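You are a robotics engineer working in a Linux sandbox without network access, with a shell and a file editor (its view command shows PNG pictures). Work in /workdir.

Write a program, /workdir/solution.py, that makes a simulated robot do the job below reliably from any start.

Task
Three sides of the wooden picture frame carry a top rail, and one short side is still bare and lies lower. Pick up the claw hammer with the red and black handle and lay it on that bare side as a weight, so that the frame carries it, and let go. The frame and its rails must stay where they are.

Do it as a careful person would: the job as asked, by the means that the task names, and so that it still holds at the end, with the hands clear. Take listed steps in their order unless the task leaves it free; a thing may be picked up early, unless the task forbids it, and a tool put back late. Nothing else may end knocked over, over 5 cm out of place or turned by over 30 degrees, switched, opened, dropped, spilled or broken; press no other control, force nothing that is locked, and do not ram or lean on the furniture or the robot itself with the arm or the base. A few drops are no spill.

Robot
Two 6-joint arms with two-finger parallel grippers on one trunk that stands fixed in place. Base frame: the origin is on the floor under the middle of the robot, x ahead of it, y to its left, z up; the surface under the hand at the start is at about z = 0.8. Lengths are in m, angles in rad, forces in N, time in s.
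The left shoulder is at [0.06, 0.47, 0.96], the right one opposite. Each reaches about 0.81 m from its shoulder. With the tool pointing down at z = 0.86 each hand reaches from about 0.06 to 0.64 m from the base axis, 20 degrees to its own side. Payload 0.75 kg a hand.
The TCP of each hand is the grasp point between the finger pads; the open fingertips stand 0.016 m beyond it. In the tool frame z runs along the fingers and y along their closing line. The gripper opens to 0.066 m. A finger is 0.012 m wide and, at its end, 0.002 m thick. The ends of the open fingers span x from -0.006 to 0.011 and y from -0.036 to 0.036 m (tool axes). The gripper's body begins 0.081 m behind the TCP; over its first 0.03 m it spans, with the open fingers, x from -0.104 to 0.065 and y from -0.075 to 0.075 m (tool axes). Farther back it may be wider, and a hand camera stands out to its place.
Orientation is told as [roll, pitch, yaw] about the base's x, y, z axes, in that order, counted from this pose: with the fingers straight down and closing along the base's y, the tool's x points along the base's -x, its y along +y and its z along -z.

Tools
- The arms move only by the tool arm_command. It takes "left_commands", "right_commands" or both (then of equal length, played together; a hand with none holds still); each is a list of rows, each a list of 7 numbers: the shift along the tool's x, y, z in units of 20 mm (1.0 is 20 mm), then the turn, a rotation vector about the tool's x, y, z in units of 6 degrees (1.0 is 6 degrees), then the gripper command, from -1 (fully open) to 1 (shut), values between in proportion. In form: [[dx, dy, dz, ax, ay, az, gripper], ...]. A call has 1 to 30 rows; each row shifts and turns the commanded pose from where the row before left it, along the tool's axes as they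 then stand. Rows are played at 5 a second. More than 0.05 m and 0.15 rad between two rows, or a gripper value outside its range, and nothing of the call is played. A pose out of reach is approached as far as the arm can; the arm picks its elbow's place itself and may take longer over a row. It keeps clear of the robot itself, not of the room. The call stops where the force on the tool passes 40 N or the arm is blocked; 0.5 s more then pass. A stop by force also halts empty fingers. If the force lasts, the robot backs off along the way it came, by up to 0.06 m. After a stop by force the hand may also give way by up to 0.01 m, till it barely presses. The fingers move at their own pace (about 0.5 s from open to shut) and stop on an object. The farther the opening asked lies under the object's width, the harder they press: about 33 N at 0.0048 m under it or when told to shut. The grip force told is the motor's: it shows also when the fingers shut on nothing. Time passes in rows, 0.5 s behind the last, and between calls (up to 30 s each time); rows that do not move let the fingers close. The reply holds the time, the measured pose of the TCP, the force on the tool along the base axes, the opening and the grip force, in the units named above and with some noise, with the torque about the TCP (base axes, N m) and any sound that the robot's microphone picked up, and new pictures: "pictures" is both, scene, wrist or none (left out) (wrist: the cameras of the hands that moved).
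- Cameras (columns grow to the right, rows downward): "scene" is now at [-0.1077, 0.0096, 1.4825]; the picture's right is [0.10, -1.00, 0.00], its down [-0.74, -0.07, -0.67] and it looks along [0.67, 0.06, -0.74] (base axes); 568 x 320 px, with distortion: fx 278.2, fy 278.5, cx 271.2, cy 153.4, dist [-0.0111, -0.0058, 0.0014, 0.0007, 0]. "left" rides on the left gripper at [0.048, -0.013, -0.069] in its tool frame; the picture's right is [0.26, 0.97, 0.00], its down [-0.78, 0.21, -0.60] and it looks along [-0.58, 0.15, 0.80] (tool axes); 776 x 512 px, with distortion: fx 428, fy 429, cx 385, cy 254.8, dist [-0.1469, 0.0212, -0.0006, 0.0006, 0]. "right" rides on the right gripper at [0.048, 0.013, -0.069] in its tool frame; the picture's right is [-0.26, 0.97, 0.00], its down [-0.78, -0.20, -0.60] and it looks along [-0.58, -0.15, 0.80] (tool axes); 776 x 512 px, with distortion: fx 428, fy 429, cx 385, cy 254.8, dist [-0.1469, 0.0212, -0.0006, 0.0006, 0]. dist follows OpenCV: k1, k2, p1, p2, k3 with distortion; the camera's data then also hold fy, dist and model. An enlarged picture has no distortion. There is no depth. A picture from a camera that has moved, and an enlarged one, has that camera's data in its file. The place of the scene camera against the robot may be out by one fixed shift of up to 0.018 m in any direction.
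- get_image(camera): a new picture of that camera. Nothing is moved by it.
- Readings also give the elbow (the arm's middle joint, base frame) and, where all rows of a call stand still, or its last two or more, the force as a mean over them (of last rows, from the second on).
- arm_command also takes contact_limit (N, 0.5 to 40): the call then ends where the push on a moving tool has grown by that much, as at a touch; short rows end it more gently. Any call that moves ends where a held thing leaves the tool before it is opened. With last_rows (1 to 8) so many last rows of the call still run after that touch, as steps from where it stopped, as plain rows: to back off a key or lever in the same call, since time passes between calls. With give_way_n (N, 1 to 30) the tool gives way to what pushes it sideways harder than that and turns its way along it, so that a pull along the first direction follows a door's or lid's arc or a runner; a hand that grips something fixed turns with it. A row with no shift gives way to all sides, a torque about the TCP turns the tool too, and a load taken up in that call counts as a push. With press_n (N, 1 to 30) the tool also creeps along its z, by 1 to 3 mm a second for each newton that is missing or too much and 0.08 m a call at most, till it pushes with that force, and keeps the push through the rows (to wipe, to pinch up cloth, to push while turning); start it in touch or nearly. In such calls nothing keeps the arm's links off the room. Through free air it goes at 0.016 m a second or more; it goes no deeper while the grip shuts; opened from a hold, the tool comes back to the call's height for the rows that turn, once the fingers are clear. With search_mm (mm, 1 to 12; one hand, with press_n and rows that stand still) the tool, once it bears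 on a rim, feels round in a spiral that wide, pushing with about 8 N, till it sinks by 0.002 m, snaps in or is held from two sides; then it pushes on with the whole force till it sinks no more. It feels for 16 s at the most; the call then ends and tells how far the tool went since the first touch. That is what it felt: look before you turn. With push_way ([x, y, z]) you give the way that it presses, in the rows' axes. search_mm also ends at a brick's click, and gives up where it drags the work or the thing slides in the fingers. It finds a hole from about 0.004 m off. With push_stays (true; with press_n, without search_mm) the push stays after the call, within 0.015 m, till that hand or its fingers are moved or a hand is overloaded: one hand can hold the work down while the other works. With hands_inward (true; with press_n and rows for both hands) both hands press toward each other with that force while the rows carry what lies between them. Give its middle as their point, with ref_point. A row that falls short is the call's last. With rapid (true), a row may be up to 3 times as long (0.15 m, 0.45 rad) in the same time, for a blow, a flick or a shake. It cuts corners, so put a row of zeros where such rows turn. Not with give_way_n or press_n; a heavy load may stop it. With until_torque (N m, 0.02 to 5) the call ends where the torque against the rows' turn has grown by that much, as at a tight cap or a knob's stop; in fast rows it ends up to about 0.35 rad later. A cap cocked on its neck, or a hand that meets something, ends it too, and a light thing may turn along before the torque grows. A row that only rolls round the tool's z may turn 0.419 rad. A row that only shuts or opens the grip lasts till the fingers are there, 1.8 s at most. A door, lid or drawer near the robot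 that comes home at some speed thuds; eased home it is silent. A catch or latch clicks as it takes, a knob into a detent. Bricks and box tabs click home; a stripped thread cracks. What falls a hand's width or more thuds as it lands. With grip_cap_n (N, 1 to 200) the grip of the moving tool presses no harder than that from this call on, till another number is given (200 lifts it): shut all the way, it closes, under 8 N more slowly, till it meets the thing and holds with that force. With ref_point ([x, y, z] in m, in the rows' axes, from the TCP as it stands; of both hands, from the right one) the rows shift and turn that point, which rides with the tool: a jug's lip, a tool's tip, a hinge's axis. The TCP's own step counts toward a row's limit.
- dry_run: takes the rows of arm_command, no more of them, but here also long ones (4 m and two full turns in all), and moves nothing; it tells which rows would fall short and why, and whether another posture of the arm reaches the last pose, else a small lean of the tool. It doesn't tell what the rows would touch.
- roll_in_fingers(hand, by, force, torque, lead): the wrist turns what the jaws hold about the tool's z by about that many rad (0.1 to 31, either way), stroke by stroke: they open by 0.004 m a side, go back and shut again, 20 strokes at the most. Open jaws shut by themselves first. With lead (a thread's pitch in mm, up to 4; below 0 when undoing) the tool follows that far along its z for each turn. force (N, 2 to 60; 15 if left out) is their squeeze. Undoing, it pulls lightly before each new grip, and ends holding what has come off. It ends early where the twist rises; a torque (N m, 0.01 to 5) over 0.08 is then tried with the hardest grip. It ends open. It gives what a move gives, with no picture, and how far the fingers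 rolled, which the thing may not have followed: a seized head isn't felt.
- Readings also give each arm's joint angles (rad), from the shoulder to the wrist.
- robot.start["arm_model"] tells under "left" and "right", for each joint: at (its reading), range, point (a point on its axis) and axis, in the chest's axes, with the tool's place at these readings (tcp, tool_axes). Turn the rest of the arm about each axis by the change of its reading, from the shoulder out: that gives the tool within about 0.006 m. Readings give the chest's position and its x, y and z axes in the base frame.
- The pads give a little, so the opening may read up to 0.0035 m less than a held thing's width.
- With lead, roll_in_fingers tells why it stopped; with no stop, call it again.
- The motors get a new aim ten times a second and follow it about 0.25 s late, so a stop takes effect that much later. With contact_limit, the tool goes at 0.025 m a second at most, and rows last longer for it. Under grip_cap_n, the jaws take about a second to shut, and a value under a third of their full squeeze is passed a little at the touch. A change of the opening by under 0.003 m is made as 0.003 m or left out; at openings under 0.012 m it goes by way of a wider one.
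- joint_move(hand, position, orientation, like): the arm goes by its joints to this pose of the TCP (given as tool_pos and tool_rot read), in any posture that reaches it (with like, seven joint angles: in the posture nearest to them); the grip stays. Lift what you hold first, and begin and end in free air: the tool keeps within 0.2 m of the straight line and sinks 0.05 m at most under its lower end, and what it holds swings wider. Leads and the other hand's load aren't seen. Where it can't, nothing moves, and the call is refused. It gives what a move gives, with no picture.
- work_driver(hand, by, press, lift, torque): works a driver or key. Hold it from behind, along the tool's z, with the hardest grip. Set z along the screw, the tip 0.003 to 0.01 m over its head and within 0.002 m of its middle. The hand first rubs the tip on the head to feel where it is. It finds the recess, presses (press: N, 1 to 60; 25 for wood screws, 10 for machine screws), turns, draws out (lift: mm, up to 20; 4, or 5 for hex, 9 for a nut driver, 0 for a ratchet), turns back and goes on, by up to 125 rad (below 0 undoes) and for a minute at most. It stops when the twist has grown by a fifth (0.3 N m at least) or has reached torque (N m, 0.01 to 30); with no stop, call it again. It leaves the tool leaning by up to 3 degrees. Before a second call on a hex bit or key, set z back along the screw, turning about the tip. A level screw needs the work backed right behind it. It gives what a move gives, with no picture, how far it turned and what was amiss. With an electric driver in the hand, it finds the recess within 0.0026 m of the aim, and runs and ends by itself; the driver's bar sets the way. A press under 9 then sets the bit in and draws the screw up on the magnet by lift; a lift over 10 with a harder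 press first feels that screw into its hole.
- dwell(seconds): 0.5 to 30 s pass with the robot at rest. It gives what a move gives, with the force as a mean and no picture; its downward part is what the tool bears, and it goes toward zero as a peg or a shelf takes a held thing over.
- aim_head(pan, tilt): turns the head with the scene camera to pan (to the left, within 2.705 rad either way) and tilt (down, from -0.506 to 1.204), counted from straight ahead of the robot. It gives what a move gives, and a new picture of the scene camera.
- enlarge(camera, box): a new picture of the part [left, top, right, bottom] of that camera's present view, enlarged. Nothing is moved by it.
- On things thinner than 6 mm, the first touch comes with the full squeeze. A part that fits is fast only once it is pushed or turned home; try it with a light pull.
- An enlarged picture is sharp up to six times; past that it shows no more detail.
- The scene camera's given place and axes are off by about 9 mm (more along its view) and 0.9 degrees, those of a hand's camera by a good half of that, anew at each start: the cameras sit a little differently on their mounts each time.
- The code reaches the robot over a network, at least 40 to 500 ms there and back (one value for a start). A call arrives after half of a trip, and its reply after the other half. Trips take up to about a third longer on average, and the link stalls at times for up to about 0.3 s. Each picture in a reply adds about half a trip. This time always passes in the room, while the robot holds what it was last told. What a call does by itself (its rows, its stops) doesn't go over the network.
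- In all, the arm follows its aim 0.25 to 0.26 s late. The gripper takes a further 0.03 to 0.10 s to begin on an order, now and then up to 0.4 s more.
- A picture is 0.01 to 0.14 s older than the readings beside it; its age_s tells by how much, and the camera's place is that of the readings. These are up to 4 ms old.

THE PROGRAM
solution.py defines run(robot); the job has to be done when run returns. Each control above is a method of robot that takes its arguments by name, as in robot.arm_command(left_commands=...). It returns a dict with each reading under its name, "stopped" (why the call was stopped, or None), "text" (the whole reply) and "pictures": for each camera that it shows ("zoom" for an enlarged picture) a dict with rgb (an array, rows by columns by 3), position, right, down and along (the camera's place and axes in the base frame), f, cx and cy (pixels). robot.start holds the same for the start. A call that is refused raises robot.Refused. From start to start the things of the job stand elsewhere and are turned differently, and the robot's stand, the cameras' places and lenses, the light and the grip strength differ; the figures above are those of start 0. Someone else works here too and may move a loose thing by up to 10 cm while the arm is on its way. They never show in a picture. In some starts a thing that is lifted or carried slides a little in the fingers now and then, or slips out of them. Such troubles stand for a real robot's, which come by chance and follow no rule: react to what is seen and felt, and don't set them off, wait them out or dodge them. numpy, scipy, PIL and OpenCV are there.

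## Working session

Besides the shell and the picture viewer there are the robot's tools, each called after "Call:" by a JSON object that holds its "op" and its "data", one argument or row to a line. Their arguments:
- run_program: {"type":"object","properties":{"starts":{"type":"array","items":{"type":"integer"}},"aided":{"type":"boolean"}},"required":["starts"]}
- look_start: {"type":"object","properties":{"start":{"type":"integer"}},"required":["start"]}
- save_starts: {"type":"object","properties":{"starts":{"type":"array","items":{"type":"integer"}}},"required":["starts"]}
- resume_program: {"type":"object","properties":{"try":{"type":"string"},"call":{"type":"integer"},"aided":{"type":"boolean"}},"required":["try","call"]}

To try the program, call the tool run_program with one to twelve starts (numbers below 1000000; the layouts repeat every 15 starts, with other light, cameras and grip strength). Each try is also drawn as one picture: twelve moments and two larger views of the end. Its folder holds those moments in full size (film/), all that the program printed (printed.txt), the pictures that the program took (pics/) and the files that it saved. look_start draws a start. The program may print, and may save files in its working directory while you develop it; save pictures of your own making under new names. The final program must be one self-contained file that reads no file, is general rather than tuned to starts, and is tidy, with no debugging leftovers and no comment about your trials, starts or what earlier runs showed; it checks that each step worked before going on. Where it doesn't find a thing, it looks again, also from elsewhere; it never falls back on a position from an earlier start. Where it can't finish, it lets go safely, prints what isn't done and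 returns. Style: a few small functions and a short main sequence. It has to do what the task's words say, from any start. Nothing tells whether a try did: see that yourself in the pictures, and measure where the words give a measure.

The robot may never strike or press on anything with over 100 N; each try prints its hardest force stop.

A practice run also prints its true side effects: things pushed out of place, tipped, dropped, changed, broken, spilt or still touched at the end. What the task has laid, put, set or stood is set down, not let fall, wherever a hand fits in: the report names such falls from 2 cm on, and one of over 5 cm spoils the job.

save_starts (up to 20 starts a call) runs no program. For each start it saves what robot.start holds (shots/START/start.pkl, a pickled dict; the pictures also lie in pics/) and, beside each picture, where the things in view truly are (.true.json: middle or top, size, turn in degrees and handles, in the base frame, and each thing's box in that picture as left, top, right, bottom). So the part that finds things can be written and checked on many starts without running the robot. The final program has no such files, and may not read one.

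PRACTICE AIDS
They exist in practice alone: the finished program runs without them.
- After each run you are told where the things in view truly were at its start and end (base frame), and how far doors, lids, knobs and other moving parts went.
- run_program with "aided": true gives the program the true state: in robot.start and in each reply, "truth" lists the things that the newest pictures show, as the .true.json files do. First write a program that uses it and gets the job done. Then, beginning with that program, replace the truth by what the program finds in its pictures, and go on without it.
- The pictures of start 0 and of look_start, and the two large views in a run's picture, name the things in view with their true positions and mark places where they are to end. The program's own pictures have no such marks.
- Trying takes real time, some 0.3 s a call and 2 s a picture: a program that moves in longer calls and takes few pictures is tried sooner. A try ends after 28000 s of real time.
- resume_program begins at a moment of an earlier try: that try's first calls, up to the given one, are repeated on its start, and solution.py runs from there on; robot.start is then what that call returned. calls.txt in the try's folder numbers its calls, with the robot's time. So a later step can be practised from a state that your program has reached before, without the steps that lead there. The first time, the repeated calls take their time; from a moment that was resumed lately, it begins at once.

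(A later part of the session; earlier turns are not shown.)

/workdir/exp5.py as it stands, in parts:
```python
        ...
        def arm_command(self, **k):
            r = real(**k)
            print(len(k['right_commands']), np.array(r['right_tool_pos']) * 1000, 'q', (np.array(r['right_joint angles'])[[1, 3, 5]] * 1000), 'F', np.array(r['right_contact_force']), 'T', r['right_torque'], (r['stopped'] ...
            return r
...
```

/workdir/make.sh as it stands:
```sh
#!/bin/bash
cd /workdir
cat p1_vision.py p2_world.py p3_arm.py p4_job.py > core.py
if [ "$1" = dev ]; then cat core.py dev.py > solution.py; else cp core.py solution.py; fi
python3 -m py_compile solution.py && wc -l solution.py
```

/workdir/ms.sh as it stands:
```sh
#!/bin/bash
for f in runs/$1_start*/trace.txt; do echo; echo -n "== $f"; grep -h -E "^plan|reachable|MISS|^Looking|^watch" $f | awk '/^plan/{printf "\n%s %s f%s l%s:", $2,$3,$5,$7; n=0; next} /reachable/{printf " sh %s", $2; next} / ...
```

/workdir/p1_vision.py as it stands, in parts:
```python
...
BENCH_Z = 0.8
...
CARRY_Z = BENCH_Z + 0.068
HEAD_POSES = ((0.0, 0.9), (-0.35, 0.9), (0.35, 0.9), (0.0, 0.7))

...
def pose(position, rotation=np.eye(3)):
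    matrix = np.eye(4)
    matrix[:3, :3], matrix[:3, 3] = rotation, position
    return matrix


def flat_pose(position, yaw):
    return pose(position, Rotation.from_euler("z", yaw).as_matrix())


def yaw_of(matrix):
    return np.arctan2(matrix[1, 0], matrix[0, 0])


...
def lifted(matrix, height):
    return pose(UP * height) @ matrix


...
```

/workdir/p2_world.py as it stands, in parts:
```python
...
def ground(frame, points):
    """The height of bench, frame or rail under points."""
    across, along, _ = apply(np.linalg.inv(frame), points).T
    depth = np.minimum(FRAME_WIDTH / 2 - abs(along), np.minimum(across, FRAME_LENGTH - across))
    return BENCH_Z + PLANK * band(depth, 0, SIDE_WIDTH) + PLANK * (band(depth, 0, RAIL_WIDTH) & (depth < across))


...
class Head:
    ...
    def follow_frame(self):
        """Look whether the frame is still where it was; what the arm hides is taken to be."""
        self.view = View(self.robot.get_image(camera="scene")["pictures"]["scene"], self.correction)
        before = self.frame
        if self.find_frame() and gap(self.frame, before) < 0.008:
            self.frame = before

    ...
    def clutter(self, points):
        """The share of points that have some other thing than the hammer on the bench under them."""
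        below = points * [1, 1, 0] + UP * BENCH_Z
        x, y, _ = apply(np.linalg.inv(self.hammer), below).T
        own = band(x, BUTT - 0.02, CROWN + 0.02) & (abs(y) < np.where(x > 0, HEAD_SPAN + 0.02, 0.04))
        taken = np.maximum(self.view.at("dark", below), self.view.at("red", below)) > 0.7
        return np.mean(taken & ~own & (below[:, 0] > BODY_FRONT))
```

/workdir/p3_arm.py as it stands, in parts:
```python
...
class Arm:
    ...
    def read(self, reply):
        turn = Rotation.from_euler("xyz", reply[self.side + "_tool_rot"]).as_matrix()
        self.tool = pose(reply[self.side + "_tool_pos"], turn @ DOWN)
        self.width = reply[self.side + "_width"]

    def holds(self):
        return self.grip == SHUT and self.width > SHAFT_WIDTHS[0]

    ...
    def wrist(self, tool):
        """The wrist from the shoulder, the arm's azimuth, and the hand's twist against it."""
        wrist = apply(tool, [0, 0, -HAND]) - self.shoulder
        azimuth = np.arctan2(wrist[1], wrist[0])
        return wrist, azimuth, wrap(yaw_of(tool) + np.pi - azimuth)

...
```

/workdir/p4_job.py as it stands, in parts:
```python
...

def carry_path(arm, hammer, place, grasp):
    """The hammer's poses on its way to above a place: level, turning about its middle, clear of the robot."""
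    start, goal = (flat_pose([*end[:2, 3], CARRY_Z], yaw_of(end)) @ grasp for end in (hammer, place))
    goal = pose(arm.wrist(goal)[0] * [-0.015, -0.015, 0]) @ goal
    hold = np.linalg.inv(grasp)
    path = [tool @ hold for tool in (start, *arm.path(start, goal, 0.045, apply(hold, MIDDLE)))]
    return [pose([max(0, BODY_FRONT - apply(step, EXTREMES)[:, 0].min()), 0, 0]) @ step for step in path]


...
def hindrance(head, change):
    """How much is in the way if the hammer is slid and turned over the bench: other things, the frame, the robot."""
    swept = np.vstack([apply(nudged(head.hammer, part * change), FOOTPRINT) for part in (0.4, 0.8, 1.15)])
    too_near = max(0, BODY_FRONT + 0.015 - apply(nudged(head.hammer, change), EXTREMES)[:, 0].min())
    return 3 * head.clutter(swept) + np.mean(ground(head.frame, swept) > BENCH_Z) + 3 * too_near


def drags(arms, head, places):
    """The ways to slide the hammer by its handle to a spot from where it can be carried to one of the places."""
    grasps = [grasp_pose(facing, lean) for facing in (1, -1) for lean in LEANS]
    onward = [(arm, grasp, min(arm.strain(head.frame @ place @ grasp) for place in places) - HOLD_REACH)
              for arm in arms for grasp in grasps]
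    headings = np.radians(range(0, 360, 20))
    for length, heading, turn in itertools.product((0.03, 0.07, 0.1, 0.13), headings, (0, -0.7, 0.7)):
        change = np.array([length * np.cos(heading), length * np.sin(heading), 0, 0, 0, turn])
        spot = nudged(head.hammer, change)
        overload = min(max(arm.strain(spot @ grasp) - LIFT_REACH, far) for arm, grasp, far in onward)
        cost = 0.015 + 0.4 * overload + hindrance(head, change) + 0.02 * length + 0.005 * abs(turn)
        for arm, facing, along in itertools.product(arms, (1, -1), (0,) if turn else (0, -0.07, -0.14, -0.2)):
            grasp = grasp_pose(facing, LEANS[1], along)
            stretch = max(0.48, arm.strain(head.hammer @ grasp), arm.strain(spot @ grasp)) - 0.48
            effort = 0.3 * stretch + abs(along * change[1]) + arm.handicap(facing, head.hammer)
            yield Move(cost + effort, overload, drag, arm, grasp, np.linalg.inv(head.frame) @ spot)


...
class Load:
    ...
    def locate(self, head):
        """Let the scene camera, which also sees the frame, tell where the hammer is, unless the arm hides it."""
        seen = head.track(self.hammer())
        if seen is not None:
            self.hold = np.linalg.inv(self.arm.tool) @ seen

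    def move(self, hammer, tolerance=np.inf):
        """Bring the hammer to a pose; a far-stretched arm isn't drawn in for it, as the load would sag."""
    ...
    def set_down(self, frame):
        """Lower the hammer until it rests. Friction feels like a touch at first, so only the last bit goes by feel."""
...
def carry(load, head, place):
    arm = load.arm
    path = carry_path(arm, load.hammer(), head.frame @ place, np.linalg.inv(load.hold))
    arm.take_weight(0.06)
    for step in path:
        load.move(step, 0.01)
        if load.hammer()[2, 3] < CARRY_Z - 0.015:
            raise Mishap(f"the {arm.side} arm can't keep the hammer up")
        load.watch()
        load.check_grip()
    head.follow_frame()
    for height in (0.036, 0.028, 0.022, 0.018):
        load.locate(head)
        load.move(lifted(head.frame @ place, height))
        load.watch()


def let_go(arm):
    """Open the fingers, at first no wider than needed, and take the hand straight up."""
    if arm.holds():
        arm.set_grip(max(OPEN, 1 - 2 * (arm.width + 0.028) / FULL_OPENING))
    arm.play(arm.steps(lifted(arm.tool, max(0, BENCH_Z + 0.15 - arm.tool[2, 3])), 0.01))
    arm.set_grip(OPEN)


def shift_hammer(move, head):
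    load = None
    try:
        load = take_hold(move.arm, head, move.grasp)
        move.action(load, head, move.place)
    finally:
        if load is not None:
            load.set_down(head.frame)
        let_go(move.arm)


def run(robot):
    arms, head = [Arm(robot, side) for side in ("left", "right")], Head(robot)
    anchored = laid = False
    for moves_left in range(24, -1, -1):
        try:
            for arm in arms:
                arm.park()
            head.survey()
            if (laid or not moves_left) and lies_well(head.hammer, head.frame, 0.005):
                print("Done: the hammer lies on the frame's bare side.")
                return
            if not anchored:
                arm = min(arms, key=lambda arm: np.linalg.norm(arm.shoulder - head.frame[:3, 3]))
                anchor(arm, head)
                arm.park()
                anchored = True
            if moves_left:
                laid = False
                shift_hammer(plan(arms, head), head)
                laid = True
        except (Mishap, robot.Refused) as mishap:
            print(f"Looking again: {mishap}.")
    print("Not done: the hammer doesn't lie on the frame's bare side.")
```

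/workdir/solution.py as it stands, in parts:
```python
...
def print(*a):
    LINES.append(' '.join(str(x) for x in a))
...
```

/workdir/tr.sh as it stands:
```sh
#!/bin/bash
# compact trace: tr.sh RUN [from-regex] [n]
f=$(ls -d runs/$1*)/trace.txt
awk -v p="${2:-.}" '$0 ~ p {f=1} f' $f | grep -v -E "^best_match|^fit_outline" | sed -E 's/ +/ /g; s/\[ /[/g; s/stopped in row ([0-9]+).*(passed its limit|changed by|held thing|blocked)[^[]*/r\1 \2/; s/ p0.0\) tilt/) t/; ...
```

```bash
cd /workdir && ./ms.sh 018 | cut -c1-170
```

```text
== runs/018_start100/trace.txt
drag right f1 l0.30: sh 0.0 [-4.1 -4.1 -1. ]
carry right f1 l0.49: sh 0.0 [-10. 1. -1.2] [-0.2 -2. -5.9] first[-1.9 -0.9 7.8 28. ]
carry left f-1 l0.10: sh 0.0 [5.3 0.1 1.9] first[-8.2 1. 0.7 -3.2]
== runs/018_start101/trace.txt
drag right f1 l0.30: sh 0.0 [-3.9 -1.2 -0.4]
carry right f1 l0.49: sh 0.0 [-7.7 0.1 -1.6] [-1.7 0.7 -4. ] first[0.5 -0.7 6.2 28. ] n=4 last[3.6 -0.9 12.9 29.1] => the hammer has slid in the fingers.
carry right f1 l0.49: sh 0.0 [1.6 -2.1 6.1] first[-0.7 -0.4 -2. 16.5] n=1 last[-0.7 -0.4 -2. 16.5] => the hammer has slid in the fingers.
carry right f1 l0.49: sh 0.0 [2.8 -1.7 4.8] n=0 last[-0.7 -0.4 -2. 16.5] => the hammer slipped out of the fingers.
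carry right f1 l0.49: sh 0.0 [2.4 -1.5 4.2] n=0 last[-0.7 -0.4 -2. 16.5] => the hammer slipped out of the fingers.
carry right f1 l0.49: sh 0.0 [0.7 -1.6 6.4] first[-0.5 -0.6 -1.8 16.4] n=1 last[-0.5 -0.6 -1.8 16.4] => the hammer has slid in the fingers.
carry right f1 l0.49: sh 0.0 [2.2 -1.7 5.1] n=0 last[-0.5 -0.6 -1.8 16.4] => the hammer slipped out of the fingers.
carry right f1 l0.49: sh 0.0 [3. -2. 5.8] first[-3.3 -0.3 -2.6 27.3]
carry left f-1 l0.30: sh 0.0 [3.5 0.1 -2. ] first[-5.4 1.5 4.4 -15.4] n=3 last[-5.2 0.9 4. -15.6] => the hammer slipped out of the fingers.
carry left f1 l0.30: sh 0.0 [-1.2 -2.8 -0.9] first[2.6 0.5 2.2 15.7]
== runs/018_start102/trace.txt
drag right f1 l0.30: sh 0.0 [6.1 1.7 -5.9] [3.5 -2.9 -19.8] [0.6 1.2 -4.1]
carry right f1 l0.49: sh 0.0 [2.5 4.4 -6.4] first[-1.7 0. 10.7 26.8] n=1 last[-1.7 0. 10.7 26.8] => the hammer slipped out of the fingers.
carry right f1 l0.49: sh 0.0 [1.4 2. -6.2] first[-2.5 -0. 8.2 25.6]
carry left f-1 l0.30: sh 0.0 [-4.6 -3. 0.7] n=0 last[-2.1 0.5 11.8 25.2] => the hammer slipped out of the fingers.
carry left f-1 l0.30: sh 0.0 [-4.3 -1.5 0.5] first[8.7 1.2 2.1 1. ] n=1 last[8.7 1.2 2.1 1. ] => the hammer has slid in the fingers.
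carry left f-1 l0.30: sh 0.0 [-4.3 -4.9 2. ] first[8. 1.1 2. 0.7] n=1 last[8. 1.1 2. 0.7] => the hammer has slid in the fingers.
carry left f1 l0.10: sh 0.0 [0.9 4.5 3.1] first[-2.6 1.2 -0.3 5.8]
== runs/018_start103/trace.txt
carry right f-1 l0.49: sh 0.0 [1.3 -2.2 -4.3] first[-4.5 -3.2 10. -26. ]
carry left f1 l0.30: sh 0.0 [-2.4 0.4 -2.9] first[0.5 0.8 5.2 17.5]
== runs/018_start104/trace.txt
drag right f1 l0.30: sh 0.0 [4.3 -2.8 -7.9]
carry right f1 l0.49: sh 0.0 [-1.7 2.5 -5.7] first[1.9 -0.2 7.6 26.6]
carry left f-1 l0.30: sh 0.0 [-2. -1. 1.1] n=0 last[4.6 -1.6 10.6 25.1] => the hammer slipped out of the fingers.
carry left f-1 l0.30: sh 0.0 [-1.5 0.7 0.5] n=0 last[4.6 -1.6 10.6 25.1] => the hammer slipped out of the fingers.
carry left f1 l0.10: sh 0.0 [2.5 -2.2 2.1] first[-3.6 -0.2 -0.2 5.6]
== runs/018_start105/trace.txt
drag right f-1 l0.30: sh 0.0 [-1. -0.8 -4.5]
carry right f1 l0.49: sh 0.0 [-0.3 2.2 -7.2] n=0 last => the hammer slipped out of the fingers.
carry right f-1 l0.49: sh 0.0 [-2. 1. -6.] first[-1. -1.1 9.6 -27.2]
carry left f1 l0.30: sh 0.0 [2. -5.1 0.2] first[-4.4 -0.5 3.1 17.6]
== runs/018_start106/trace.txt
carry right f1 l0.49: sh 0.0 [-3.9 0.9 -2. ] first[3.4 -1. 4.9 28. ]
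carry left f-1 l0.30: sh 0.0 [-5.9 2.5 2.1] first[3.7 1.1 -0. -15.4]
== runs/018_start107/trace.txt
carry right f-1 l0.49: sh 0.0 [-5.1 -3.1 -5.7] first[3.7 -1.9 7.3 -28.9]
```

```bash
cd /workdir && ./tr.sh 018_start101 . 700 | cut -c1-170 | awk '/^plan/{n++} n>=3 && n<=5' | grep -v -E "MISS \[.* -(6|7)[0-9]\.|^reach" | head -90
```

```text
plan carry right facing 1 lean 0.49 along -0.00 to (275 78 834 y82.8 p0.0) strain 0.449 0.498 over -0.021
 #69 t119 r 17r p [361.9 -135.4 938.5] F [-10.1 -13.3 -2.9] w65.6  | err [0.5 -6.7 -2.4] [-0.9 0.4 -0.3] D 0.479
 #71 t123 r 12r p [404.6 -93.6 892.1] F [1.9 2.4 6.5] w65.6  | err [3.5 3.5 5.1] [0.2 -0.8 0.1] D 0.423
 #73 t125 r 5r p [404.5 -84.9 869.3] F [0.6 -0.9 6. ] w65.6  | err [-1. -0.9 -1.2] [0. 0.2 -0. ] D 0.423
 #74 t126 r 3r p [406.7 -81.5 855.9] F [-9.1 -10.8 3.8] w65.6  | err [-4. -1.1 -4.4] [-0.5 0.6 0. ] D 0.427
 #75 t127 r 3r p [414.3 -77.5 852.1] F [-8.6 -10.2 4.2] w65.6  | err [-0.7 -0.1 0.3] [0. -0.2 0.2] D 0.431
 #76 t130 r 11r CL p [429.6 -67.2 824.2] F [-8.9 -10.7 4.6] w65.6 
resight_hammer MISS [1.6 -2.1 6.1]
 #78 t132 r 4r p [430.3 -66.5 824. ] F [-8.8 -10.3 2.7] w20.5 
 #80 t135 r 6r p [431. -68.1 824.1] F [4.5 5.2 -14.9] w20.5  | err [-3.9 -7.1 -32.9] [-3. 2.1 -0.5] D 0.447
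 #81 t136 r 6r p [428.7 -68.4 876.3] F [2.2 1.2 -16.9] w20.5  | err [-1.6 -1.9 -2.7] [-0.3 0.1 0.3] D 0.452
watch hammer (428 -69 864 y34.8 p11.1) sight [-0.7 -0.4 -2. 16.5] 
 #83 t138 r 3r p [432.3 -63.6 880.6] F [5.7 6.6 -3.5] w20.5 
 #84 t140 r 4r p [433.7 -61.3 870.2] F [2.4 2.9 1.2] w20.5 
 #85 t141 r 2r p [433.8 -61.2 860.3] F [1.5 3.6 1.5] w20.5 
 #86 t145 r 23r CL p [435.8 -60.5 824.5] F [-1.6 -2.5 -3.9] w20.5 STOP r17 changed by
 #87 t147 r 4r p [435.9 -60.8 824.5] F [-1. -2.7 -1.2] w48.6 
 #88 t150 r 13r p [433.1 -63.5 933.8] F [0.2 0. -9.4] w48.6 
 #89 t152 r 4r p [433.4 -63.2 935.1] F [1.2 1. -8.1] w65.6 
Looking again: the hammer has slid in the fingers.
 #90 t156 r 20r p [274.3 -550.3 1120.2] F [-7.8 3.5 -10.4] w65.6  | err [-5.8 -0.3 0.1] [2.5 -1.6 -0.1] D 0.425
survey frame (235 216 813 y-2.2 p0.0) true None hammer (443 -76 813 y32.9 p-0.0) 
plan carry right facing 1 lean 0.49 along -0.00 to (275 78 834 y82.8 p-0.0) strain 0.457 0.498 over -0.003
 #94 t163 r 17r p [368.1 -132.4 936.8] F [-10.3 -12.5 -1.6] w65.6  | err [-0.2 -7.4 -4.1] [-0.9 0.7 -0.3] D 0.485
 #96 t167 r 12r p [411.1 -91.4 888.5] F [4.1 3.7 5. ] w65.6  | err [3.7 2.6 1. ] [-0. -0.3 0.2] D 0.429
 #98 t169 r 5r p [409. -82.5 871.3] F [-4.2 -7.1 4. ] w65.6  | err [-2.6 -1.8 0.2] [-0.1 0.1 -0.1] D 0.429
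 #99 t170 r 4r p [414.8 -77. 859.8] F [-9.4 -10.4 2.9] w65.6  | err [-1.9 0.2 -1.1] [-0.2 0.3 0. ] D 0.435
 #100 t171 r 3r p [421.1 -73.7 852.6] F [-8.3 -10.1 4.1] w65.6  | err [0.1 0.5 0.2] [-0.1 -0. 0.1] D 0.440
 #101 t174 r 11r CL p [434.7 -64.6 825. ] F [-9.5 -11.2 4.6] w65.6 
resight_hammer MISS [2.8 -1.7 4.8]
 #103 t176 r 4r p [435.9 -62.8 825.3] F [-3.5 -1.8 5.9] w20.5 
 #105 t179 r 6r p [436. -63. 825.5] F [6.9 9. -14.9] w20.5  | err [-4.4 -5.6 -33.2] [-2.6 2.4 -0.1] D 0.453
 #106 t181 r 6r p [437.2 -62.4 883.3] F [-1.1 -1.3 -1.1] w0.0 STOP r5 held thing
 #107 t183 r 7r p [436. -64.5 932.6] F [-0.3 -1. -8.8] w0.0 
 #108 t185 r 4r p [435.6 -63.9 934.8] F [0.4 0.7 -7.6] w65.9 
Looking again: the hammer slipped out of the fingers.
 #109 t190 r 20r p [275.5 -552.3 1117.7] F [-7.9 4.8 -9.3] w65.9  | err [-4.6 -2.3 -2.4] [2.7 -1.9 0. ] D 0.424
survey frame (235 216 813 y-2.2 p-0.0) true None hammer (443 -78 813 y32.9 p-0.0) 
plan carry right facing 1 lean 0.49 along -0.00 to (275 78 834 y82.8 p-0.0) strain 0.455 0.498 over 0.005
 #113 t196 r 17r p [367.1 -131.8 936.9] F [-11.5 -13.8 -2.6] w65.9  | err [-0.7 -5.4 -4. ] [-0.8 0.7 -0.4] D 0.484
 #115 t200 r 12r p [410.2 -94.4 887. ] F [4.4 4.7 3.8] w65.9  | err [2.8 1. 0.3] [-0.2 0.1 0. ] D 0.428
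 #117 t202 r 5r p [409.9 -83.7 873.1] F [-3.7 -5.3 4.3] w65.9  | err [-1.6 -1. 2. ] [-0.1 -0.4 -0.1] D 0.428
 #118 t204 r 4r p [414.4 -79.3 858.8] F [-9. -10.7 3.1] w65.9  | err [-2.2 -0.2 -2. ] [-0.2 0. 0.5] D 0.433
 #119 t205 r 3r p [421. -76.5 852.1] F [-9.2 -11.3 2.9] w65.9  | err [0.1 -0.3 -0.2] [0.2 0.3 -0.1] D 0.438
 #120 t208 r 11r CL p [434.6 -66.1 825.2] F [-10.4 -11.2 5.5] w65.9 
resight_hammer MISS [2.4 -1.5 4.2]
 #122 t210 r 4r p [435.3 -65.8 824.8] F [-8.8 -8.1 7. ] w20.8 
 #124 t212 r 6r p [435.3 -66.1 824.8] F [8.1 8.9 -16.8] w20.8  | err [-4.6 -5.8 -33.3] [-2.6 2.5 0.1] D 0.452
 #125 t214 r 6r p [437.2 -65.3 892.3] F [-2.2 -3.5 -0.9] w0.0 STOP r6 held thing
 #126 t216 r 6r p [435.6 -67.6 933.1] F [-0.5 0.5 -7.8] w0.0 
 #127 t218 r 4r p [435.7 -67.4 934.7] F [3.7 4.4 -6.2] w65.9 
Looking again: the hammer slipped out of the fingers.
 #128 t223 r 19r p [275.9 -553.4 1118.7] F [-7.9 5.2 -11.6] w65.9  | err [-4.2 -3.4 -1.4] [2.5 -1.5 0.1] D 0.426
survey frame (235 216 813 y-2.2 p0.0) true None hammer (436 -86 813 y33.4 p-0.0) 
```

```bash
cd /workdir && cat show.py | head -40; ls runs/018_start101/pics | grep png | tr '\n' ' ' | cut -c1-1500
```

```text
import sys,pickle,glob
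exec(open('core.py').read())
def load(run): return pickle.load(open(glob.glob(f'runs/{run}*')[0]+'/log.pkl','rb')) if '_start' not in run else pickle.load(open(f'runs/{run}/log.pkl','rb'))
def render(e,w=620,mapname=None,gain=1.4,fits=None):
    p=e['pic']; k=w/p['rgb'].shape[1]; v=View(p)
    src=np.clip(p['rgb'][:,:,::-1]*gain,0,255).astype(np.uint8) if not mapname else cv2.cvtColor((np.clip(v.maps[mapname],0,1)*255).astype(np.uint8),cv2.COLOR_GRAY2BGR)
    im=cv2.resize(src,None,fx=k,fy=k,interpolation=cv2.INTER_AREA if k<1 else cv2.INTER_CUBIC)
    for name,cam,guess,T in (fits or e.get('fits',[]))[-1:]:
        v.camera=cam
        for part,n,a,b,o in globals()[name](apply(np.linalg.inv(T),cam[:3,3])):
            u=(v.project(apply(T,[a,a+0.6*(b-a)]))+0.5)*k-0.5
            if v.shows(u/k).all(): cv2.line(im,tuple((u[0]*16).astype(int)),tuple((u[1]*16).astype(int)),(0,255,0),1,cv2.LINE_AA,4)
    cv2.putText(im,str(e['n']),(5,18),0,0.6,(0,255,255),2)
    out=np.zeros((int(w*0.66),w,3),np.uint8); h=min(len(im),len(out)); out[:h,:im.shape[1]]=im[:h,:w]; return out
def sheet(ims,cols=3,name='tmp/a.png'):
    while len(ims)%cols: ims.append(ims[0]*0)
    cv2.imwrite(name,np.vstack([np.hstack(ims[i:i+cols]) for i in range(0,len(ims),cols)]))
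if __name__=='__main__':
    L=load(sys.argv[1]); ims=[]
    for a in sys.argv[2:]:
        n,_,m=a.partition(':')
        ims+=[render(e,520,m or None) for e in L if e['n']==int(n)]
    sheet(ims)
000_left.png 000_right.png 000_scene.png 004_scene.png 005_zoom.png 006_zoom.png 008_left.png 012_right.png 015_right.png 021_right.png 023_right.png 035_scene.png 036_zoom.png 037_zoom.png 040_right.png 042_right.png 049_right.png 056_right.png 059_right.png 062_right.png 065_right.png 067_right.png 071_right.png 083_scene.png 084_zoom.png 085_zoom.png 087_right.png 090_right.png 096_right.png 098_right.png 101_right.png 113_scene.png 114_zoom.png 115_zoom.png 117_right.png 120_right.png 125_right.png 128_right.png 135_scene.png 136_zoom.png 137_zoom.png 139_right.png 141_right.png 147_right.png 149_right.png 156_scene.png 157_zoom.png 158_zoom.png 160_right.png 162_right.png 168_right.png 170_right.png 173_right.png 184_scene.png 185_zoom.png 186_zoom.png 188_right.png 190_right.png 196_right.png 198_right.png 205_scene.png 206_zoom.png 207_zoom.png 209_right.png 211_right.png 217_right.png 219_right.png 222_right.png 224_right.png 227_right.png 229_right.png 231_right.png 234_right.png 235_scene.png 236_zoom.png 237_zoom.png 239_right.png 240_zoom.png 242_right.png 243_zoom.png 245_right.png 246_zoom.png 248_right.png 257_scene.png 258_zoom.png 259_zoom.png 261_left.png 263_left.png 268_left.png 270_left.png 274_left.png 276_left.png 278_left.png 283_scene.png 284_zoom.png 285_zoom.png 287_left.png 289_left.png 294_left.png 296_left.png 300_left.png 302_left.png 304_left.png 306_left.png 307_scene.png 308_zoom.png 309_zoom.png 311_left.png 312_zoom.png 314_left.png 315_zoo
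```

```bash
cd /workdir && python3 show.py 018_start101 68 70 77 79 82 104
```

```text
(no output)
```

View /workdir/tmp/a.png

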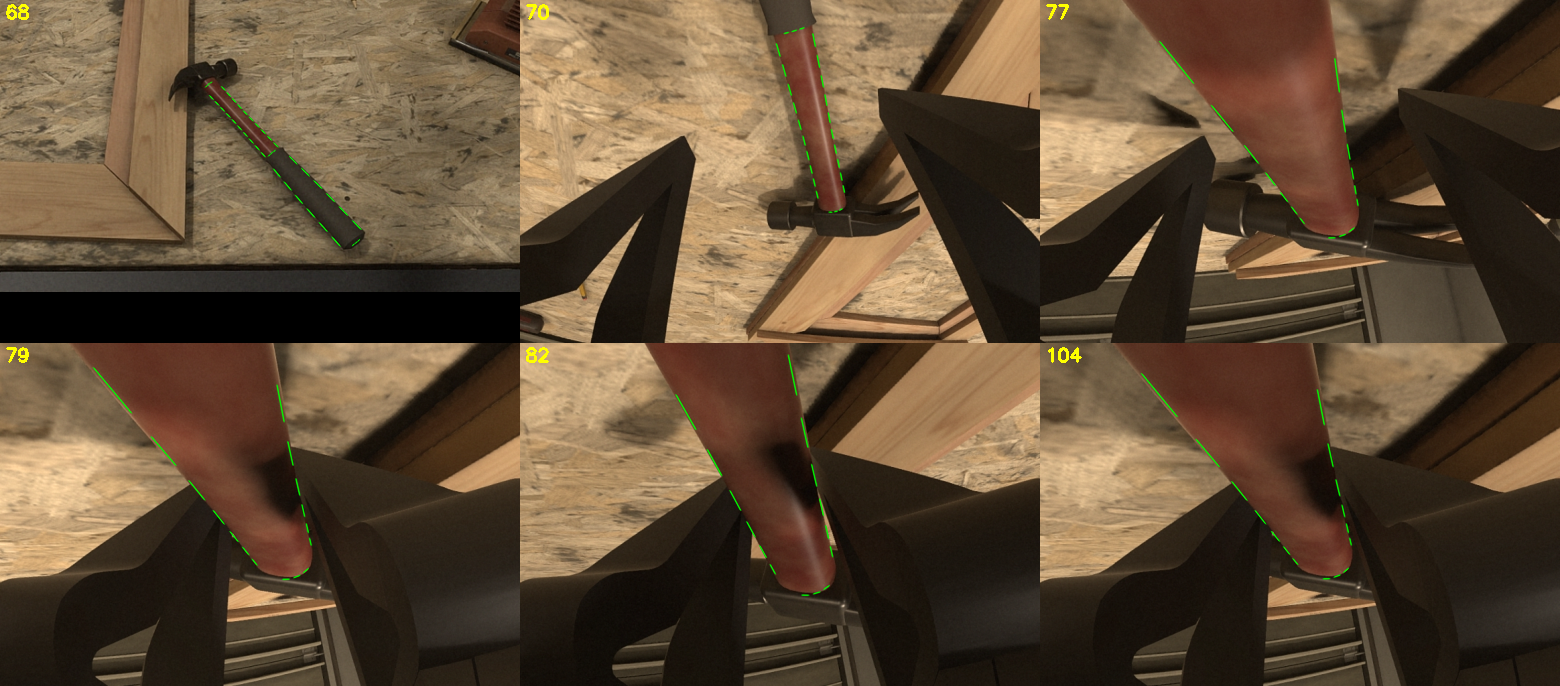

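```bash
cd /workdir && sed -n '100,109p' runs/018_start101/calls.txt | cut -c1-200; cat > exp7.py <<'E'
import numpy as np
def run(robot):
    def show(r):
        t=[t for t in r.get('truth') or [] if t['name']=='claw hammer']
        print('%.1f'%r['time'], np.round(np.array(r['right_tool_pos'])*1000,1), np.round(np.degrees(r['right_tool_rot']),1), r['right_contact_force'], r['right_width'], r['right_grip_force'], [(x['centre'],x['yaw'],x['tilt'],x['foot_top_z']) for x in t], (r['stopped'] or '')[:60])
    from scipy.spatial.transform import Rotation
    r=robot.arm_command(right_commands=[[0,0,0,0,0,0,1]]); show(r)
    for k in range(12):
        R=Rotation.from_euler('xyz',r['right_tool_rot']).as_matrix()@np.diag([-1.,1,-1])
        d=R.T@np.array([0,0,0.004])/0.02
        r=robot.arm_command(right_commands=[[*map(float,d),0,0,0,1]]*2); show(r)
E
cp exp7.py solution.py
```

```text
100 171.4 s arm_command
101 174.3 s arm_command
102 174.5 s get_image
103 176.5 s arm_command
104 176.7 s get_image
105 178.7 s arm_command
106 180.8 s arm_command
107 182.9 s arm_command
108 185.0 s arm_command
109 189.7 s arm_command
```

Call:
{"op": "resume_program", "data": {
  "try": "018_start101",
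  "call": 103,
  "aided": true
}}

```text
start 101: the program ran to its end; ended at 191 s after 13 calls; force stops 0; side effects: claw hammer was let fall 2 cm into its place; picture: runs/019_start101/film.png
truly, at the start (base frame, m): claw hammer middle [0.513, -0.171, 0.813], turned 6.0 degrees; frame front side top [0.271, 0.216, 0.813], turned -92.0 degrees; picture frame middle [0.526, 0.205, 0.806], turned -90.0 degrees; long mitred rail middle [0.538, 0.393, 0.819], turned 177.0 degrees; long mitred rail middle [0.513, 0.015, 0.819], turned -2.0 degrees; short mitred rail middle [0.781, 0.194, 0.832], turned -90.0 degrees; knotty offcut middle [0.27, 0.555, 0.806], turned -89.0 degrees
truly, at the end (base frame, m): claw hammer middle [0.346, -0.125, 0.823], turned 34.0 degrees; frame front side top [0.271, 0.216, 0.813], turned -92.0 degrees; long mitred rail middle [0.514, 0.017, 0.819], turned -2.0 degrees; picture frame middle [0.526, 0.205, 0.806], turned -90.0 degrees; knotty offcut middle [0.27, 0.555, 0.806], turned -89.0 degrees; belt sander plug middle [0.343, 0.657, 0.812], turned 162.0 degrees; pencil middle [0.722, -0.3, 0.804], turned -90.0 degrees; belt sander cord middle [0.46, 0.731, 0.809]; long mitred rail middle [0.538, 0.393, 0.819], turned 177.0 degrees; black dust bag middle [0.266, 0.842, 0.819]; short mitred rail middle [0.781, 0.194, 0.832], turned -90.0 degrees
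truly, parts that move: sheet sander switch slides from 0 (shut) to 10 (open) mm: 0 at the start, 0 to 0 on the way, 0 at the end; rear paper clamp turns from 0 (shut) to 70 (open) degrees: -0 at the start, -0 to -0 on the way, -0 at the end; front paper clamp turns from 0 (shut) to 70 (open) degrees: -0 at the start, -0 to -0 on the way, -0 at the end
177.5 [435.9 -62.7 825.4] [  0.  -31.9  34.8] [-2.3, -2.3, 5.2] 0.0205 23.4 [([0.358, -0.116, 0.826], 34.0, 20, [0.78, 0.871])] 
178.6 [435.6 -63.2 825.3] [  0.  -31.6  34.8] [-2.5, -2.6, -5.8] 0.0205 23.0 [([0.358, -0.117, 0.826], 34.0, 20, [0.781, 0.871])] 
179.7 [434.5 -65.6 824.5] [ -0.3 -30.8  34.9] [1.8, 2.5, -7.3] 0.0208 22.9 [([0.357, -0.119, 0.825], 34.0, 19, [0.781, 0.869])] 
180.8 [432.5 -68.5 823.6] [ -0.6 -29.5  35. ] [-0.2, 0.2, -13.7] 0.0208 22.9 [([0.354, -0.121, 0.825], 34.0, 18, [0.782, 0.867])] 
181.9 [430.3 -70.9 823.3] [ -0.9 -28.4  35.1] [2.9, 4.4, -16.5] 0.0208 23.0 [([0.353, -0.124, 0.824], 34.0, 18, [0.782, 0.866])] 
183.0 [431.  -70.3 835.9] [ -0.6 -28.9  34.9] [-0.4, -0.1, -10.4] 0.0246 0.5 [([0.352, -0.124, 0.824], 34.0, 16, [0.783, 0.864])] 
184.1 [430.2 -71.6 839.3] [ -0.9 -28.4  35.1] [-0.3, -0.6, -16.1] 0.024 23.1 [([0.35, -0.127, 0.824], 35.0, 16, [0.784, 0.863])] 
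185.2 [429.9 -72.1 845.4] [ -0.9 -28.2  34.9] [0.9, 1.3, -18.3] 0.024 22.8 [([0.349, -0.127, 0.83], 35.0, 16, [0.791, 0.869])] 
186.3 [429.4 -72.2 852.9] [ -0.9 -28.1  34.9] [0.0, 0.0, -16.0] 0.024 22.9 [([0.349, -0.127, 0.837], 35.0, 16, [0.798, 0.876])] 
187.4 [429.3 -72.7 861.3] [ -0.9 -28.1  34.9] [1.8, 0.3, -17.4] 0.024 23.2 [([0.349, -0.127, 0.846], 35.0, 16, [0.807, 0.885])] 
188.4 [429.1 -72.7 868.9] [ -0.9 -28.1  35. ] [0.9, 0.2, -16.9] 0.024 23.0 [([0.349, -0.127, 0.853], 35.0, 16, [0.814, 0.892])] 
189.5 [430.5 -70.6 885.2] [ -0.6 -29.   34.9] [0.1, 0.3, -8.3] 0.0246 0.1 [([0.348, -0.126, 0.824], 35.0, 15, [0.785, 0.862])] 
190.6 [431.9 -69.4 892.8] [ -0.4 -29.9  34.8] [-0.9, -1.6, 0.3] 0.0 17.8 [([0.346, -0.125, 0.823], 34.0, 16, [0.784, 0.863])] stopped in row 1 (right hand): the held thing left the tool;
```

```bash
cd /workdir && for s in 100 101 102 103 104 105 106 107; do grep -m1 "^survey" runs/018_start$s/trace.txt | sed -E 's/true None//' | awk -v s=$s '{print s, $0}'; done; ./tr.sh 018_start103 "^follow_frame" 32 | cut -c1-170
```

```text
100 survey frame (218 212 813 y-2.2 p0.0)  hammer (549 -140 813 y-2.8 p-0.0) 
101 survey frame (228 215 813 y-2.2 p-0.0)  hammer (598 -169 813 y6.4 p-0.0) 
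102 survey frame (224 228 813 y-1.3 p-0.0)  hammer (534 -144 813 y5.3 p-0.0) 
103 survey frame (247 162 813 y-2.4 p-0.0)  hammer (484 -391 813 y-91.5 p0.0) 
104 survey frame (241 211 813 y-2.2 p0.0)  hammer (591 -181 813 y-1.2 p-0.0) 
105 survey frame (291 226 813 y-2.2 p0.0)  hammer (312 -280 813 y-143.3 p0.0) 
106 survey frame (239 260 813 y-2.9 p-0.0)  hammer (296 -317 813 y-89.9 p0.0) 
107 survey frame (289 179 813 y-1.8 p-0.0)  hammer (318 -392 813 y-87.2 p0.0) 

follow_frame (232 158 813 y-2.4 p-0.0)
locate hammer (267 70 869 y-80.2 p0.3) 
 #51 t62 r 3r p [278.7 96.7 863.9] F [-12.4 -24.3 -6. ] w23.6  | err [0. -0.2 -1.6] [-0.3 -0.2 0.2] D 0.537
watch hammer (275 91 860 y-80.1 p0.2) sight [-3.3 -1.6 7.7 -27.5] 
locate hammer (275 91 860 y-79.9 p0.2) 
 #54 t63 r 2r p [278.3 98.3 858.2] F [-8.3 -17. -3.7] w23.6  | err [-1.2 0.3 0.2] [-0.4 0.2 0.2] D 0.538
watch hammer (275 93 854 y-80.2 p-0.1) sight [-3.6 -1.9 8.3 -27.1] 
locate hammer (275 92 854 y-80.0 p-0.1) 
 #57 t65 r 2r p [279.4 99.4 852.3] F [-11.1 -23.8 -3.7] w23.6  | err [-0.2 0.2 -0.1] [-0.1 0.4 0.1] D 0.539
watch hammer (276 93 848 y-80.2 p0.3) sight [-3.4 -2.1 7.9 -27.3] 
locate hammer (276 92 848 y-80.3 p0.3) 
 #60 t66 r 2r p [282.1 101.8 849.7] F [-7.6 -15.3 -2.2] w23.6  | err [1.8 0.7 1.3] [0.4 -0.3 -0.2] D 0.539
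watch hammer (278 95 846 y-80.7 p-0.3) sight [-3.6 -2.1 8.2 -27.4] 
 #62 t67 r 2r p [283.8 103.6 841.1] F [-2.2 -5. -0.8] w23.6 
 #63 t69 r 19r CL p [285. 107.5 832.4] F [0.2 0.8 -1.1] w23.6 STOP r7 changed by
 #64 t71 r 4r p [285.4 107.2 832.7] F [-4.5 -8.9 -0.4] w51.7 
 #65 t74 r 12r p [283.4 105.3 927.8] F [-1.5 -2.9 -9.3] w51.7 
 #66 t76 r 4r p [283.9 105.5 932. ] F [-1.8 -5.2 -8. ] w65.7 
 #67 t81 r 24r p [275.1 -554.4 1114.4] F [-7.5 4.4 -10.4] w65.7  | err [-4.8 -4.4 -5.5] [3.6 -0.7 0.3] D 0.424
survey frame (232 158 813 y-2.4 p0.0) true None hammer (281 104 826 y-81.7 p0.0) 
plan carry left facing 1 lean 0.30 along -0.00 to (275 91 826 y-80.4 p0.0) strain 0.440 0.440 over -0.030
 #71 t87 l 15r p [270.7 198.3 954.1] F [-6.6 10. -2.1] w66.0  | err [2.2 5.9 0.2] [0.9 -0. 0.7] D 0.389
reachable_grasp 0.0
 #73 t90 l 9r p [291.6 130.2 895.9] F [1.7 0. 6.3] w66.0  | err [2.4 -4.1 2.9] [-0.4 -0.4 -0.4] D 0.380
resight_hammer MISS [-4.8 9.4 -69.9]
 #75 t92 l 6r p [282.7 125.1 873.4] F [2. -0.5 5.6] w66.0  | err [-0.2 -1.2 -0.1] [-0.1 -0.4 -0.5] D 0.372
 #76 t93 l 3r p [282.2 124.8 860.8] F [-1.7 3.6 4.8] w66.0  | err [-1.5 1.8 -1.2] [0.4 0.4 0.1] D 0.371
 #77 t94 l 3r p [283.4 122.2 850.7] F [-4.6 7.9 2.8] w66.0  | err [-1. 1.9 -1.7] [0.3 0.5 0.3] D 0.371
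 #78 t97 l 11r CL p [286.6 113.2 831.5] F [0. -1.4 -0.6] w65.9 STOP r11 changed by
resight_hammer MISS [-2.4 0.4 -2.9]
 #80 t99 l 4r p [285.2 113.1 831.2] F [3.8 -5.2 1. ] w23.6 
```

```bash
cd /workdir && cat > t_drift.py <<'E'
import re,glob,numpy as np,sys
rows=[]
for f in sorted(glob.glob(sys.argv[1]+'/trace.txt')):
    plan=None
    for l in open(f):
        if l.startswith('plan carry'):
            m=re.search(r'plan carry (\w+) facing (\S+) lean (\S+).* to \((\S+) (\S+) (\S+) y(\S+) .*strain (\S+) (\S+)',l); plan=m.groups()
        elif l.startswith(('plan','Looking')): plan=None
        elif l.startswith('survey') and plan:
            m=re.search(r'hammer \((\S+) (\S+) (\S+) y(\S+)',l); h=np.array(m.groups(),float); t=np.array(plan[3:7],float)
            sh=np.array([60,470 if plan[0]=='left' else -470]); u=(t[:2]-sh)/np.linalg.norm(t[:2]-sh)
            e=h[:2]-t[:2]
            rows.append((plan[0],float(plan[8]),int(t[2]),plan[1],round(e@u,1),round(u[0]*e[1]-u[1]*e[0],1),round(h[3]-t[3],1),f[5:-10])); plan=None
for r in sorted(rows):
    if r[0]=='right' or r[1]>0.441: print(*r)
L=np.array([r[4:7] for r in rows if r[0]=='left' and r[1]<0.441]); print('left',len(L),L.mean(0),L.std(0))
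E
python3 t_drift.py 'runs/01[4-8]_*'
```

```text
left 0.474 826 1 8.6 0.2 -1.1 017_start8
right 0.494 834 1 9.8 -0.5 -0.4 017_start14
right 0.496 834 1 7.0 -1.6 -0.5 018_start104
right 0.498 834 1 6.4 11.1 -0.2 018_start101
right 0.498 834 1 8.7 2.4 1.6 015_start11
right 0.502 834 1 3.3 2.4 2.1 015_start10
right 0.503 834 1 9.6 -2.7 -1.9 018_start102
right 0.504 834 1 6.5 2.6 2.6 018_start100
right 0.522 826 -1 14.3 -1.0 -1.3 018_start103
right 0.523 839 -1 19.8 2.0 -1.1 016_start8
right 0.531 834 1 6.7 -0.6 -0.9 016_start14
right 0.533 834 1 3.7 4.5 0.8 018_start106
right 0.535 834 1 6.0 -2.1 -0.9 017_start1
right 0.536 834 1 9.4 3.3 1.3 014_start1
right 0.544 839 -1 14.6 2.6 -0.3 014_start9
right 0.545 839 -1 4.5 2.3 -2.5 018_start105
right 0.547 834 1 10.4 0.5 2.3 014_start6
right 0.554 826 -1 7.6 0.3 -0.8 014_start2
right 0.555 826 -1 9.4 -1.1 -0.2 018_start107
left 28 [ 2.91785714 -1.63214286 -0.01785714] [2.11441542 1.83596093 0.7760033 ]
```

```bash
cd /workdir && python3 - <<'E'
def sub(f, a, b):
    s=open(f).read(); assert s.count(a)==1,(f,a); open(f,'w').write(s.replace(a,b))
f='p4_job.py'
sub(f,'''def carry_path(arm, hammer, place, grasp):
    """The hammer's poses on its way to above a place: level, turning about its middle, clear of the robot."""
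    start, goal = (flat_pose([*end[:2, 3], CARRY_Z], yaw_of(end)) @ grasp for end in (hammer, place))
    goal = pose(arm.wrist(goal)[0] * [-0.015, -0.015, 0]) @ goal
''','''def short_of(arm, place, grasp):
    """Where to aim for a place: a little nearer to the shoulder, as a loaded arm swings out when it is lowered."""
    return pose(arm.wrist(place @ grasp)[0] * [-0.015, -0.015, 0]) @ place


def carry_path(arm, hammer, place, grasp):
    """The hammer's poses on its way to above a place: level, turning about its middle, clear of the robot."""
    ends = hammer, short_of(arm, place, grasp)
    start, goal = (flat_pose([*end[:2, 3], CARRY_Z], yaw_of(end)) @ grasp for end in ends)
''')
sub(f,"""    head.follow_frame()
    for height in (0.036, 0.028, 0.022, 0.018):
        load.locate(head)
        load.move(lifted(head.frame @ place, height))
""","""    head.follow_frame()
    aim = short_of(arm, head.frame @ place, np.linalg.inv(load.hold))
    for height in (0.036, 0.028, 0.022, 0.018):
        load.locate(head)
        load.move(lifted(aim, height))
""")
sub(f,"    return 3 * head.clutter(swept) + np.mean(ground(head.frame, swept) > BENCH_Z) + 3 * too_near\n",
"    return head.clutter(swept) + np.mean(ground(head.frame, swept) > BENCH_Z) + too_near\n")
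sub(f,"cost = 0.015 + 0.4 * overload + hindrance(head, change)","cost = 0.015 + 0.4 * overload + 3 * hindrance(head, change)")
sub(f,'''def shift_hammer(move, head):
    load = None
''','''def shift_hammer(move, head):
    """Make a move, set the hammer down and let go, whatever happens. Tell whether it was held until it rested."""
    load = None
''')
sub(f,"""            load.set_down(head.frame)
        let_go(move.arm)
""","""            load.set_down(head.frame)
        held = move.arm.holds()
        let_go(move.arm)
    return held
""")
sub(f,"""                laid = False
                shift_hammer(plan(arms, head), head)
                laid = True
""","""                laid = False
                laid = shift_hammer(plan(arms, head), head)
""")
sub(f,"range(24, -1, -1)","range(MOST_MOVES, -1, -1)")
sub('p1_vision.py',"HEAD_POSES =","MOST_MOVES = 40\nHEAD_POSES =")
E
sed -n '/^def shift_hammer/,$p' p4_job.py; ./make.sh dev; cat t_plan.py | head -30
```

```text
def shift_hammer(move, head):
    """Make a move, set the hammer down and let go, whatever happens. Tell whether it was held until it rested."""
    load = None
    try:
        load = take_hold(move.arm, head, move.grasp)
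        move.action(load, head, move.place)
    finally:
        if load is not None:
            load.set_down(head.frame)
        held = move.arm.holds()
        let_go(move.arm)
    return held


def run(robot):
    arms, head = [Arm(robot, side) for side in ("left", "right")], Head(robot)
    anchored = laid = False
    for moves_left in range(MOST_MOVES, -1, -1):
        try:
            for arm in arms:
                arm.park()
            head.survey()
            if (laid or not moves_left) and lies_well(head.hammer, head.frame, 0.005):
                print("Done: the hammer lies on the frame's bare side.")
                return
            if not anchored:
                arm = min(arms, key=lambda arm: np.linalg.norm(arm.shoulder - head.frame[:3, 3]))
                anchor(arm, head)
                arm.park()
                anchored = True
            if moves_left:
                laid = False
                laid = shift_hammer(plan(arms, head), head)
        except (Mishap, robot.Refused) as mishap:
            print(f"Looking again: {mishap}.")
    print("Not done: the hammer doesn't lie on the frame's bare side.")
916 solution.py
import pickle,time,sys
exec(open('core.py').read())
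class R: pass
def setup(i):
    L=pickle.load(open(f'runs/005_start{i}/log.pkl','rb')); Tr={t['name']:t for t in L['truth']}
    r=R(); r.start=pickle.load(open(f'shots/{i}/start.pkl','rb'))
    arms=[Arm(r,s) for s in ('left','right')]; h=Head(r); h.view=View(L['scene'])
    t=Tr['claw hammer']; h.hammer=flat_pose(t['centre'], np.radians(t['yaw'])) @ pose([0.095, -0.0035, 0])
    t=Tr['frame front side']; h.frame=flat_pose(t['top'], np.radians(t['yaw'] + 90)) @ pose([-0.040, 0, 0])
    H=search_hammer(h.view,[0.4,0,0.813],0.45,np.radians(np.arange(0,360,4)))
    h.view.camera=pose((h.hammer-H)[:3,3])@h.view.camera
    # paint out the hammer
    m=np.zeros(h.view.maps['dark'].shape,np.uint8)
    for p in h.view.project(apply(h.hammer,np.vstack([FOOTPRINT,EXTREMES]))): cv2.circle(m,(int(p[0]),int(p[1])),7,1,-1)
    for k in ('dark','red'): h.view.maps[k][m>0]=0
    return arms,h
if __name__=='__main__':
  for i in (0,1,2,3,4,6,7,9,10,11,12,13):
    arms,h=setup(i)
    print(i,h.hammer[:2,3].round(3),'%.0f'%np.degrees(yaw_of(h.hammer)))
    for k in range(4):
        t0=time.time()
        m=plan(arms,h); p=h.frame@m.place; g=m.grasp; arm=m.arm
        print('   ',m.action.__name__,arm.side,int(np.sign(g[0,2])),'%.2f %.2f'%(np.arccos(-g[2,2]),g[0,3]),p[:2,3].round(3),'%.0f'%np.degrees(yaw_of(p)),'strain %.3f %.3f'%(arm.strain(h.hammer@g),arm.strain(p@g)),'over %.3f cost %.3f'%(m.overload,m.cost),'n',len(carry_path(arm,h.hammer,p,g)),'t %.1f'%(time.time()-t0))
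        if lies_well(p,h.frame,0.01): break
        h.hammer=at_rest(p,h.frame)
```

```bash
cd /workdir && python3 t_plan.py 2>&1 | cut -c1-120
```

```text
0 [ 0.301 -0.288] -144
    drag right -1 0.30 0.00 [ 0.294 -0.317] 176 strain 0.532 0.440 over -0.030 cost 0.023 n 5 t 0.3
    carry right 1 0.49 -0.00 [0.321 0.08 ] 83 strain 0.440 0.521 over -0.030 cost -0.025 n 11 t 0.1
    carry left -1 0.30 0.00 [0.329 0.281] 76 strain 0.440 0.440 over -0.030 cost -0.028 n 6 t 0.0
1 [ 0.298 -0.312] -89
    carry right 1 0.49 -0.00 [0.271 0.13 ] 83 strain 0.440 0.544 over -0.017 cost -0.010 n 18 t 0.1
    carry left -1 0.30 0.00 [0.279 0.331] 76 strain 0.440 0.440 over -0.030 cost -0.028 n 6 t 0.0
2 [ 0.309 -0.404] -88
    carry right -1 0.49 0.00 [0.325 0.1  ] -80 strain 0.440 0.554 over -0.006 cost -0.001 n 13 t 0.0
3 [ 0.555 -0.104] -5
    drag right 1 0.30 -0.14 [ 0.473 -0.161] -5 strain 0.486 0.440 over -0.013 cost 0.023 n 4 t 0.3
    carry right 1 0.49 -0.00 [0.271 0.13 ] 83 strain 0.449 0.544 over -0.016 cost -0.012 n 10 t 0.1
    carry left -1 0.30 0.00 [0.279 0.331] 76 strain 0.440 0.440 over -0.030 cost -0.028 n 6 t 0.0
4 [ 0.322 -0.318] -109
    carry right -1 0.49 0.00 [0.295 0.092] -89 strain 0.440 0.525 over -0.030 cost -0.025 n 11 t 0.1
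    carry left 1 0.30 -0.00 [0.275 0.15 ] -80 strain 0.440 0.440 over -0.030 cost -0.029 n 3 t 0.0
6 [ 0.535 -0.234] -46
    drag right 1 0.30 -0.00 [ 0.468 -0.251] -46 strain 0.518 0.452 over -0.013 cost 0.023 n 3 t 0.3
    carry right 1 0.49 -0.00 [0.271 0.13 ] 83 strain 0.447 0.544 over -0.016 cost -0.011 n 14 t 0.1
    carry left -1 0.30 0.00 [0.279 0.331] 76 strain 0.440 0.440 over -0.030 cost -0.028 n 6 t 0.0
7 [ 0.487 -0.326] -82
    carry right -1 0.49 0.00 [0.295 0.092] -89 strain 0.444 0.525 over -0.026 cost -0.021 n 12 t 0.1
    carry left 1 0.30 -0.00 [0.275 0.15 ] -80 strain 0.440 0.440 over -0.030 cost -0.029 n 3 t 0.0
9 [ 0.308 -0.36 ] -123
    carry right -1 0.49 0.00 [0.325 0.1  ] -80 strain 0.450 0.554 over -0.007 cost -0.002 n 12 t 0.0
10 [ 0.57  -0.132] -3
    drag right 1 0.30 -0.14 [ 0.474 -0.162] -3 strain 0.467 0.440 over -0.023 cost 0.013 n 4 t 0.3
    carry right 1 0.49 -0.00 [0.271 0.08 ] 83 strain 0.447 0.498 over -0.023 cost -0.019 n 10 t 0.1
    carry left -1 0.30 0.00 [0.279 0.281] 76 strain 0.440 0.440 over -0.030 cost -0.028 n 6 t 0.0
11 [ 0.608 -0.165] 6
    drag right 1 0.30 -0.14 [ 0.479 -0.178] 6 strain 0.452 0.440 over -0.030 cost 0.006 n 4 t 0.3
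    carry right 1 0.49 -0.00 [0.271 0.08 ] 83 strain 0.440 0.498 over -0.030 cost -0.026 n 9 t 0.1
    carry left -1 0.30 0.00 [0.279 0.281] 76 strain 0.440 0.440 over -0.030 cost -0.028 n 6 t 0.0
12 [ 0.543 -0.158] 4
    drag right 1 0.30 -0.07 [ 0.473 -0.163] 4 strain 0.467 0.440 over -0.030 cost 0.004 n 3 t 0.3
    carry right 1 0.49 -0.00 [0.271 0.08 ] 83 strain 0.440 0.498 over -0.030 cost -0.026 n 9 t 0.1
    carry left -1 0.30 0.00 [0.279 0.281] 76 strain 0.440 0.440 over -0.030 cost -0.028 n 6 t 0.0
13 [ 0.474 -0.387] -91
    carry right -1 0.49 0.00 [0.275 0.1  ] -80 strain 0.440 0.530 over -0.030 cost -0.024 n 13 t 0.0
```

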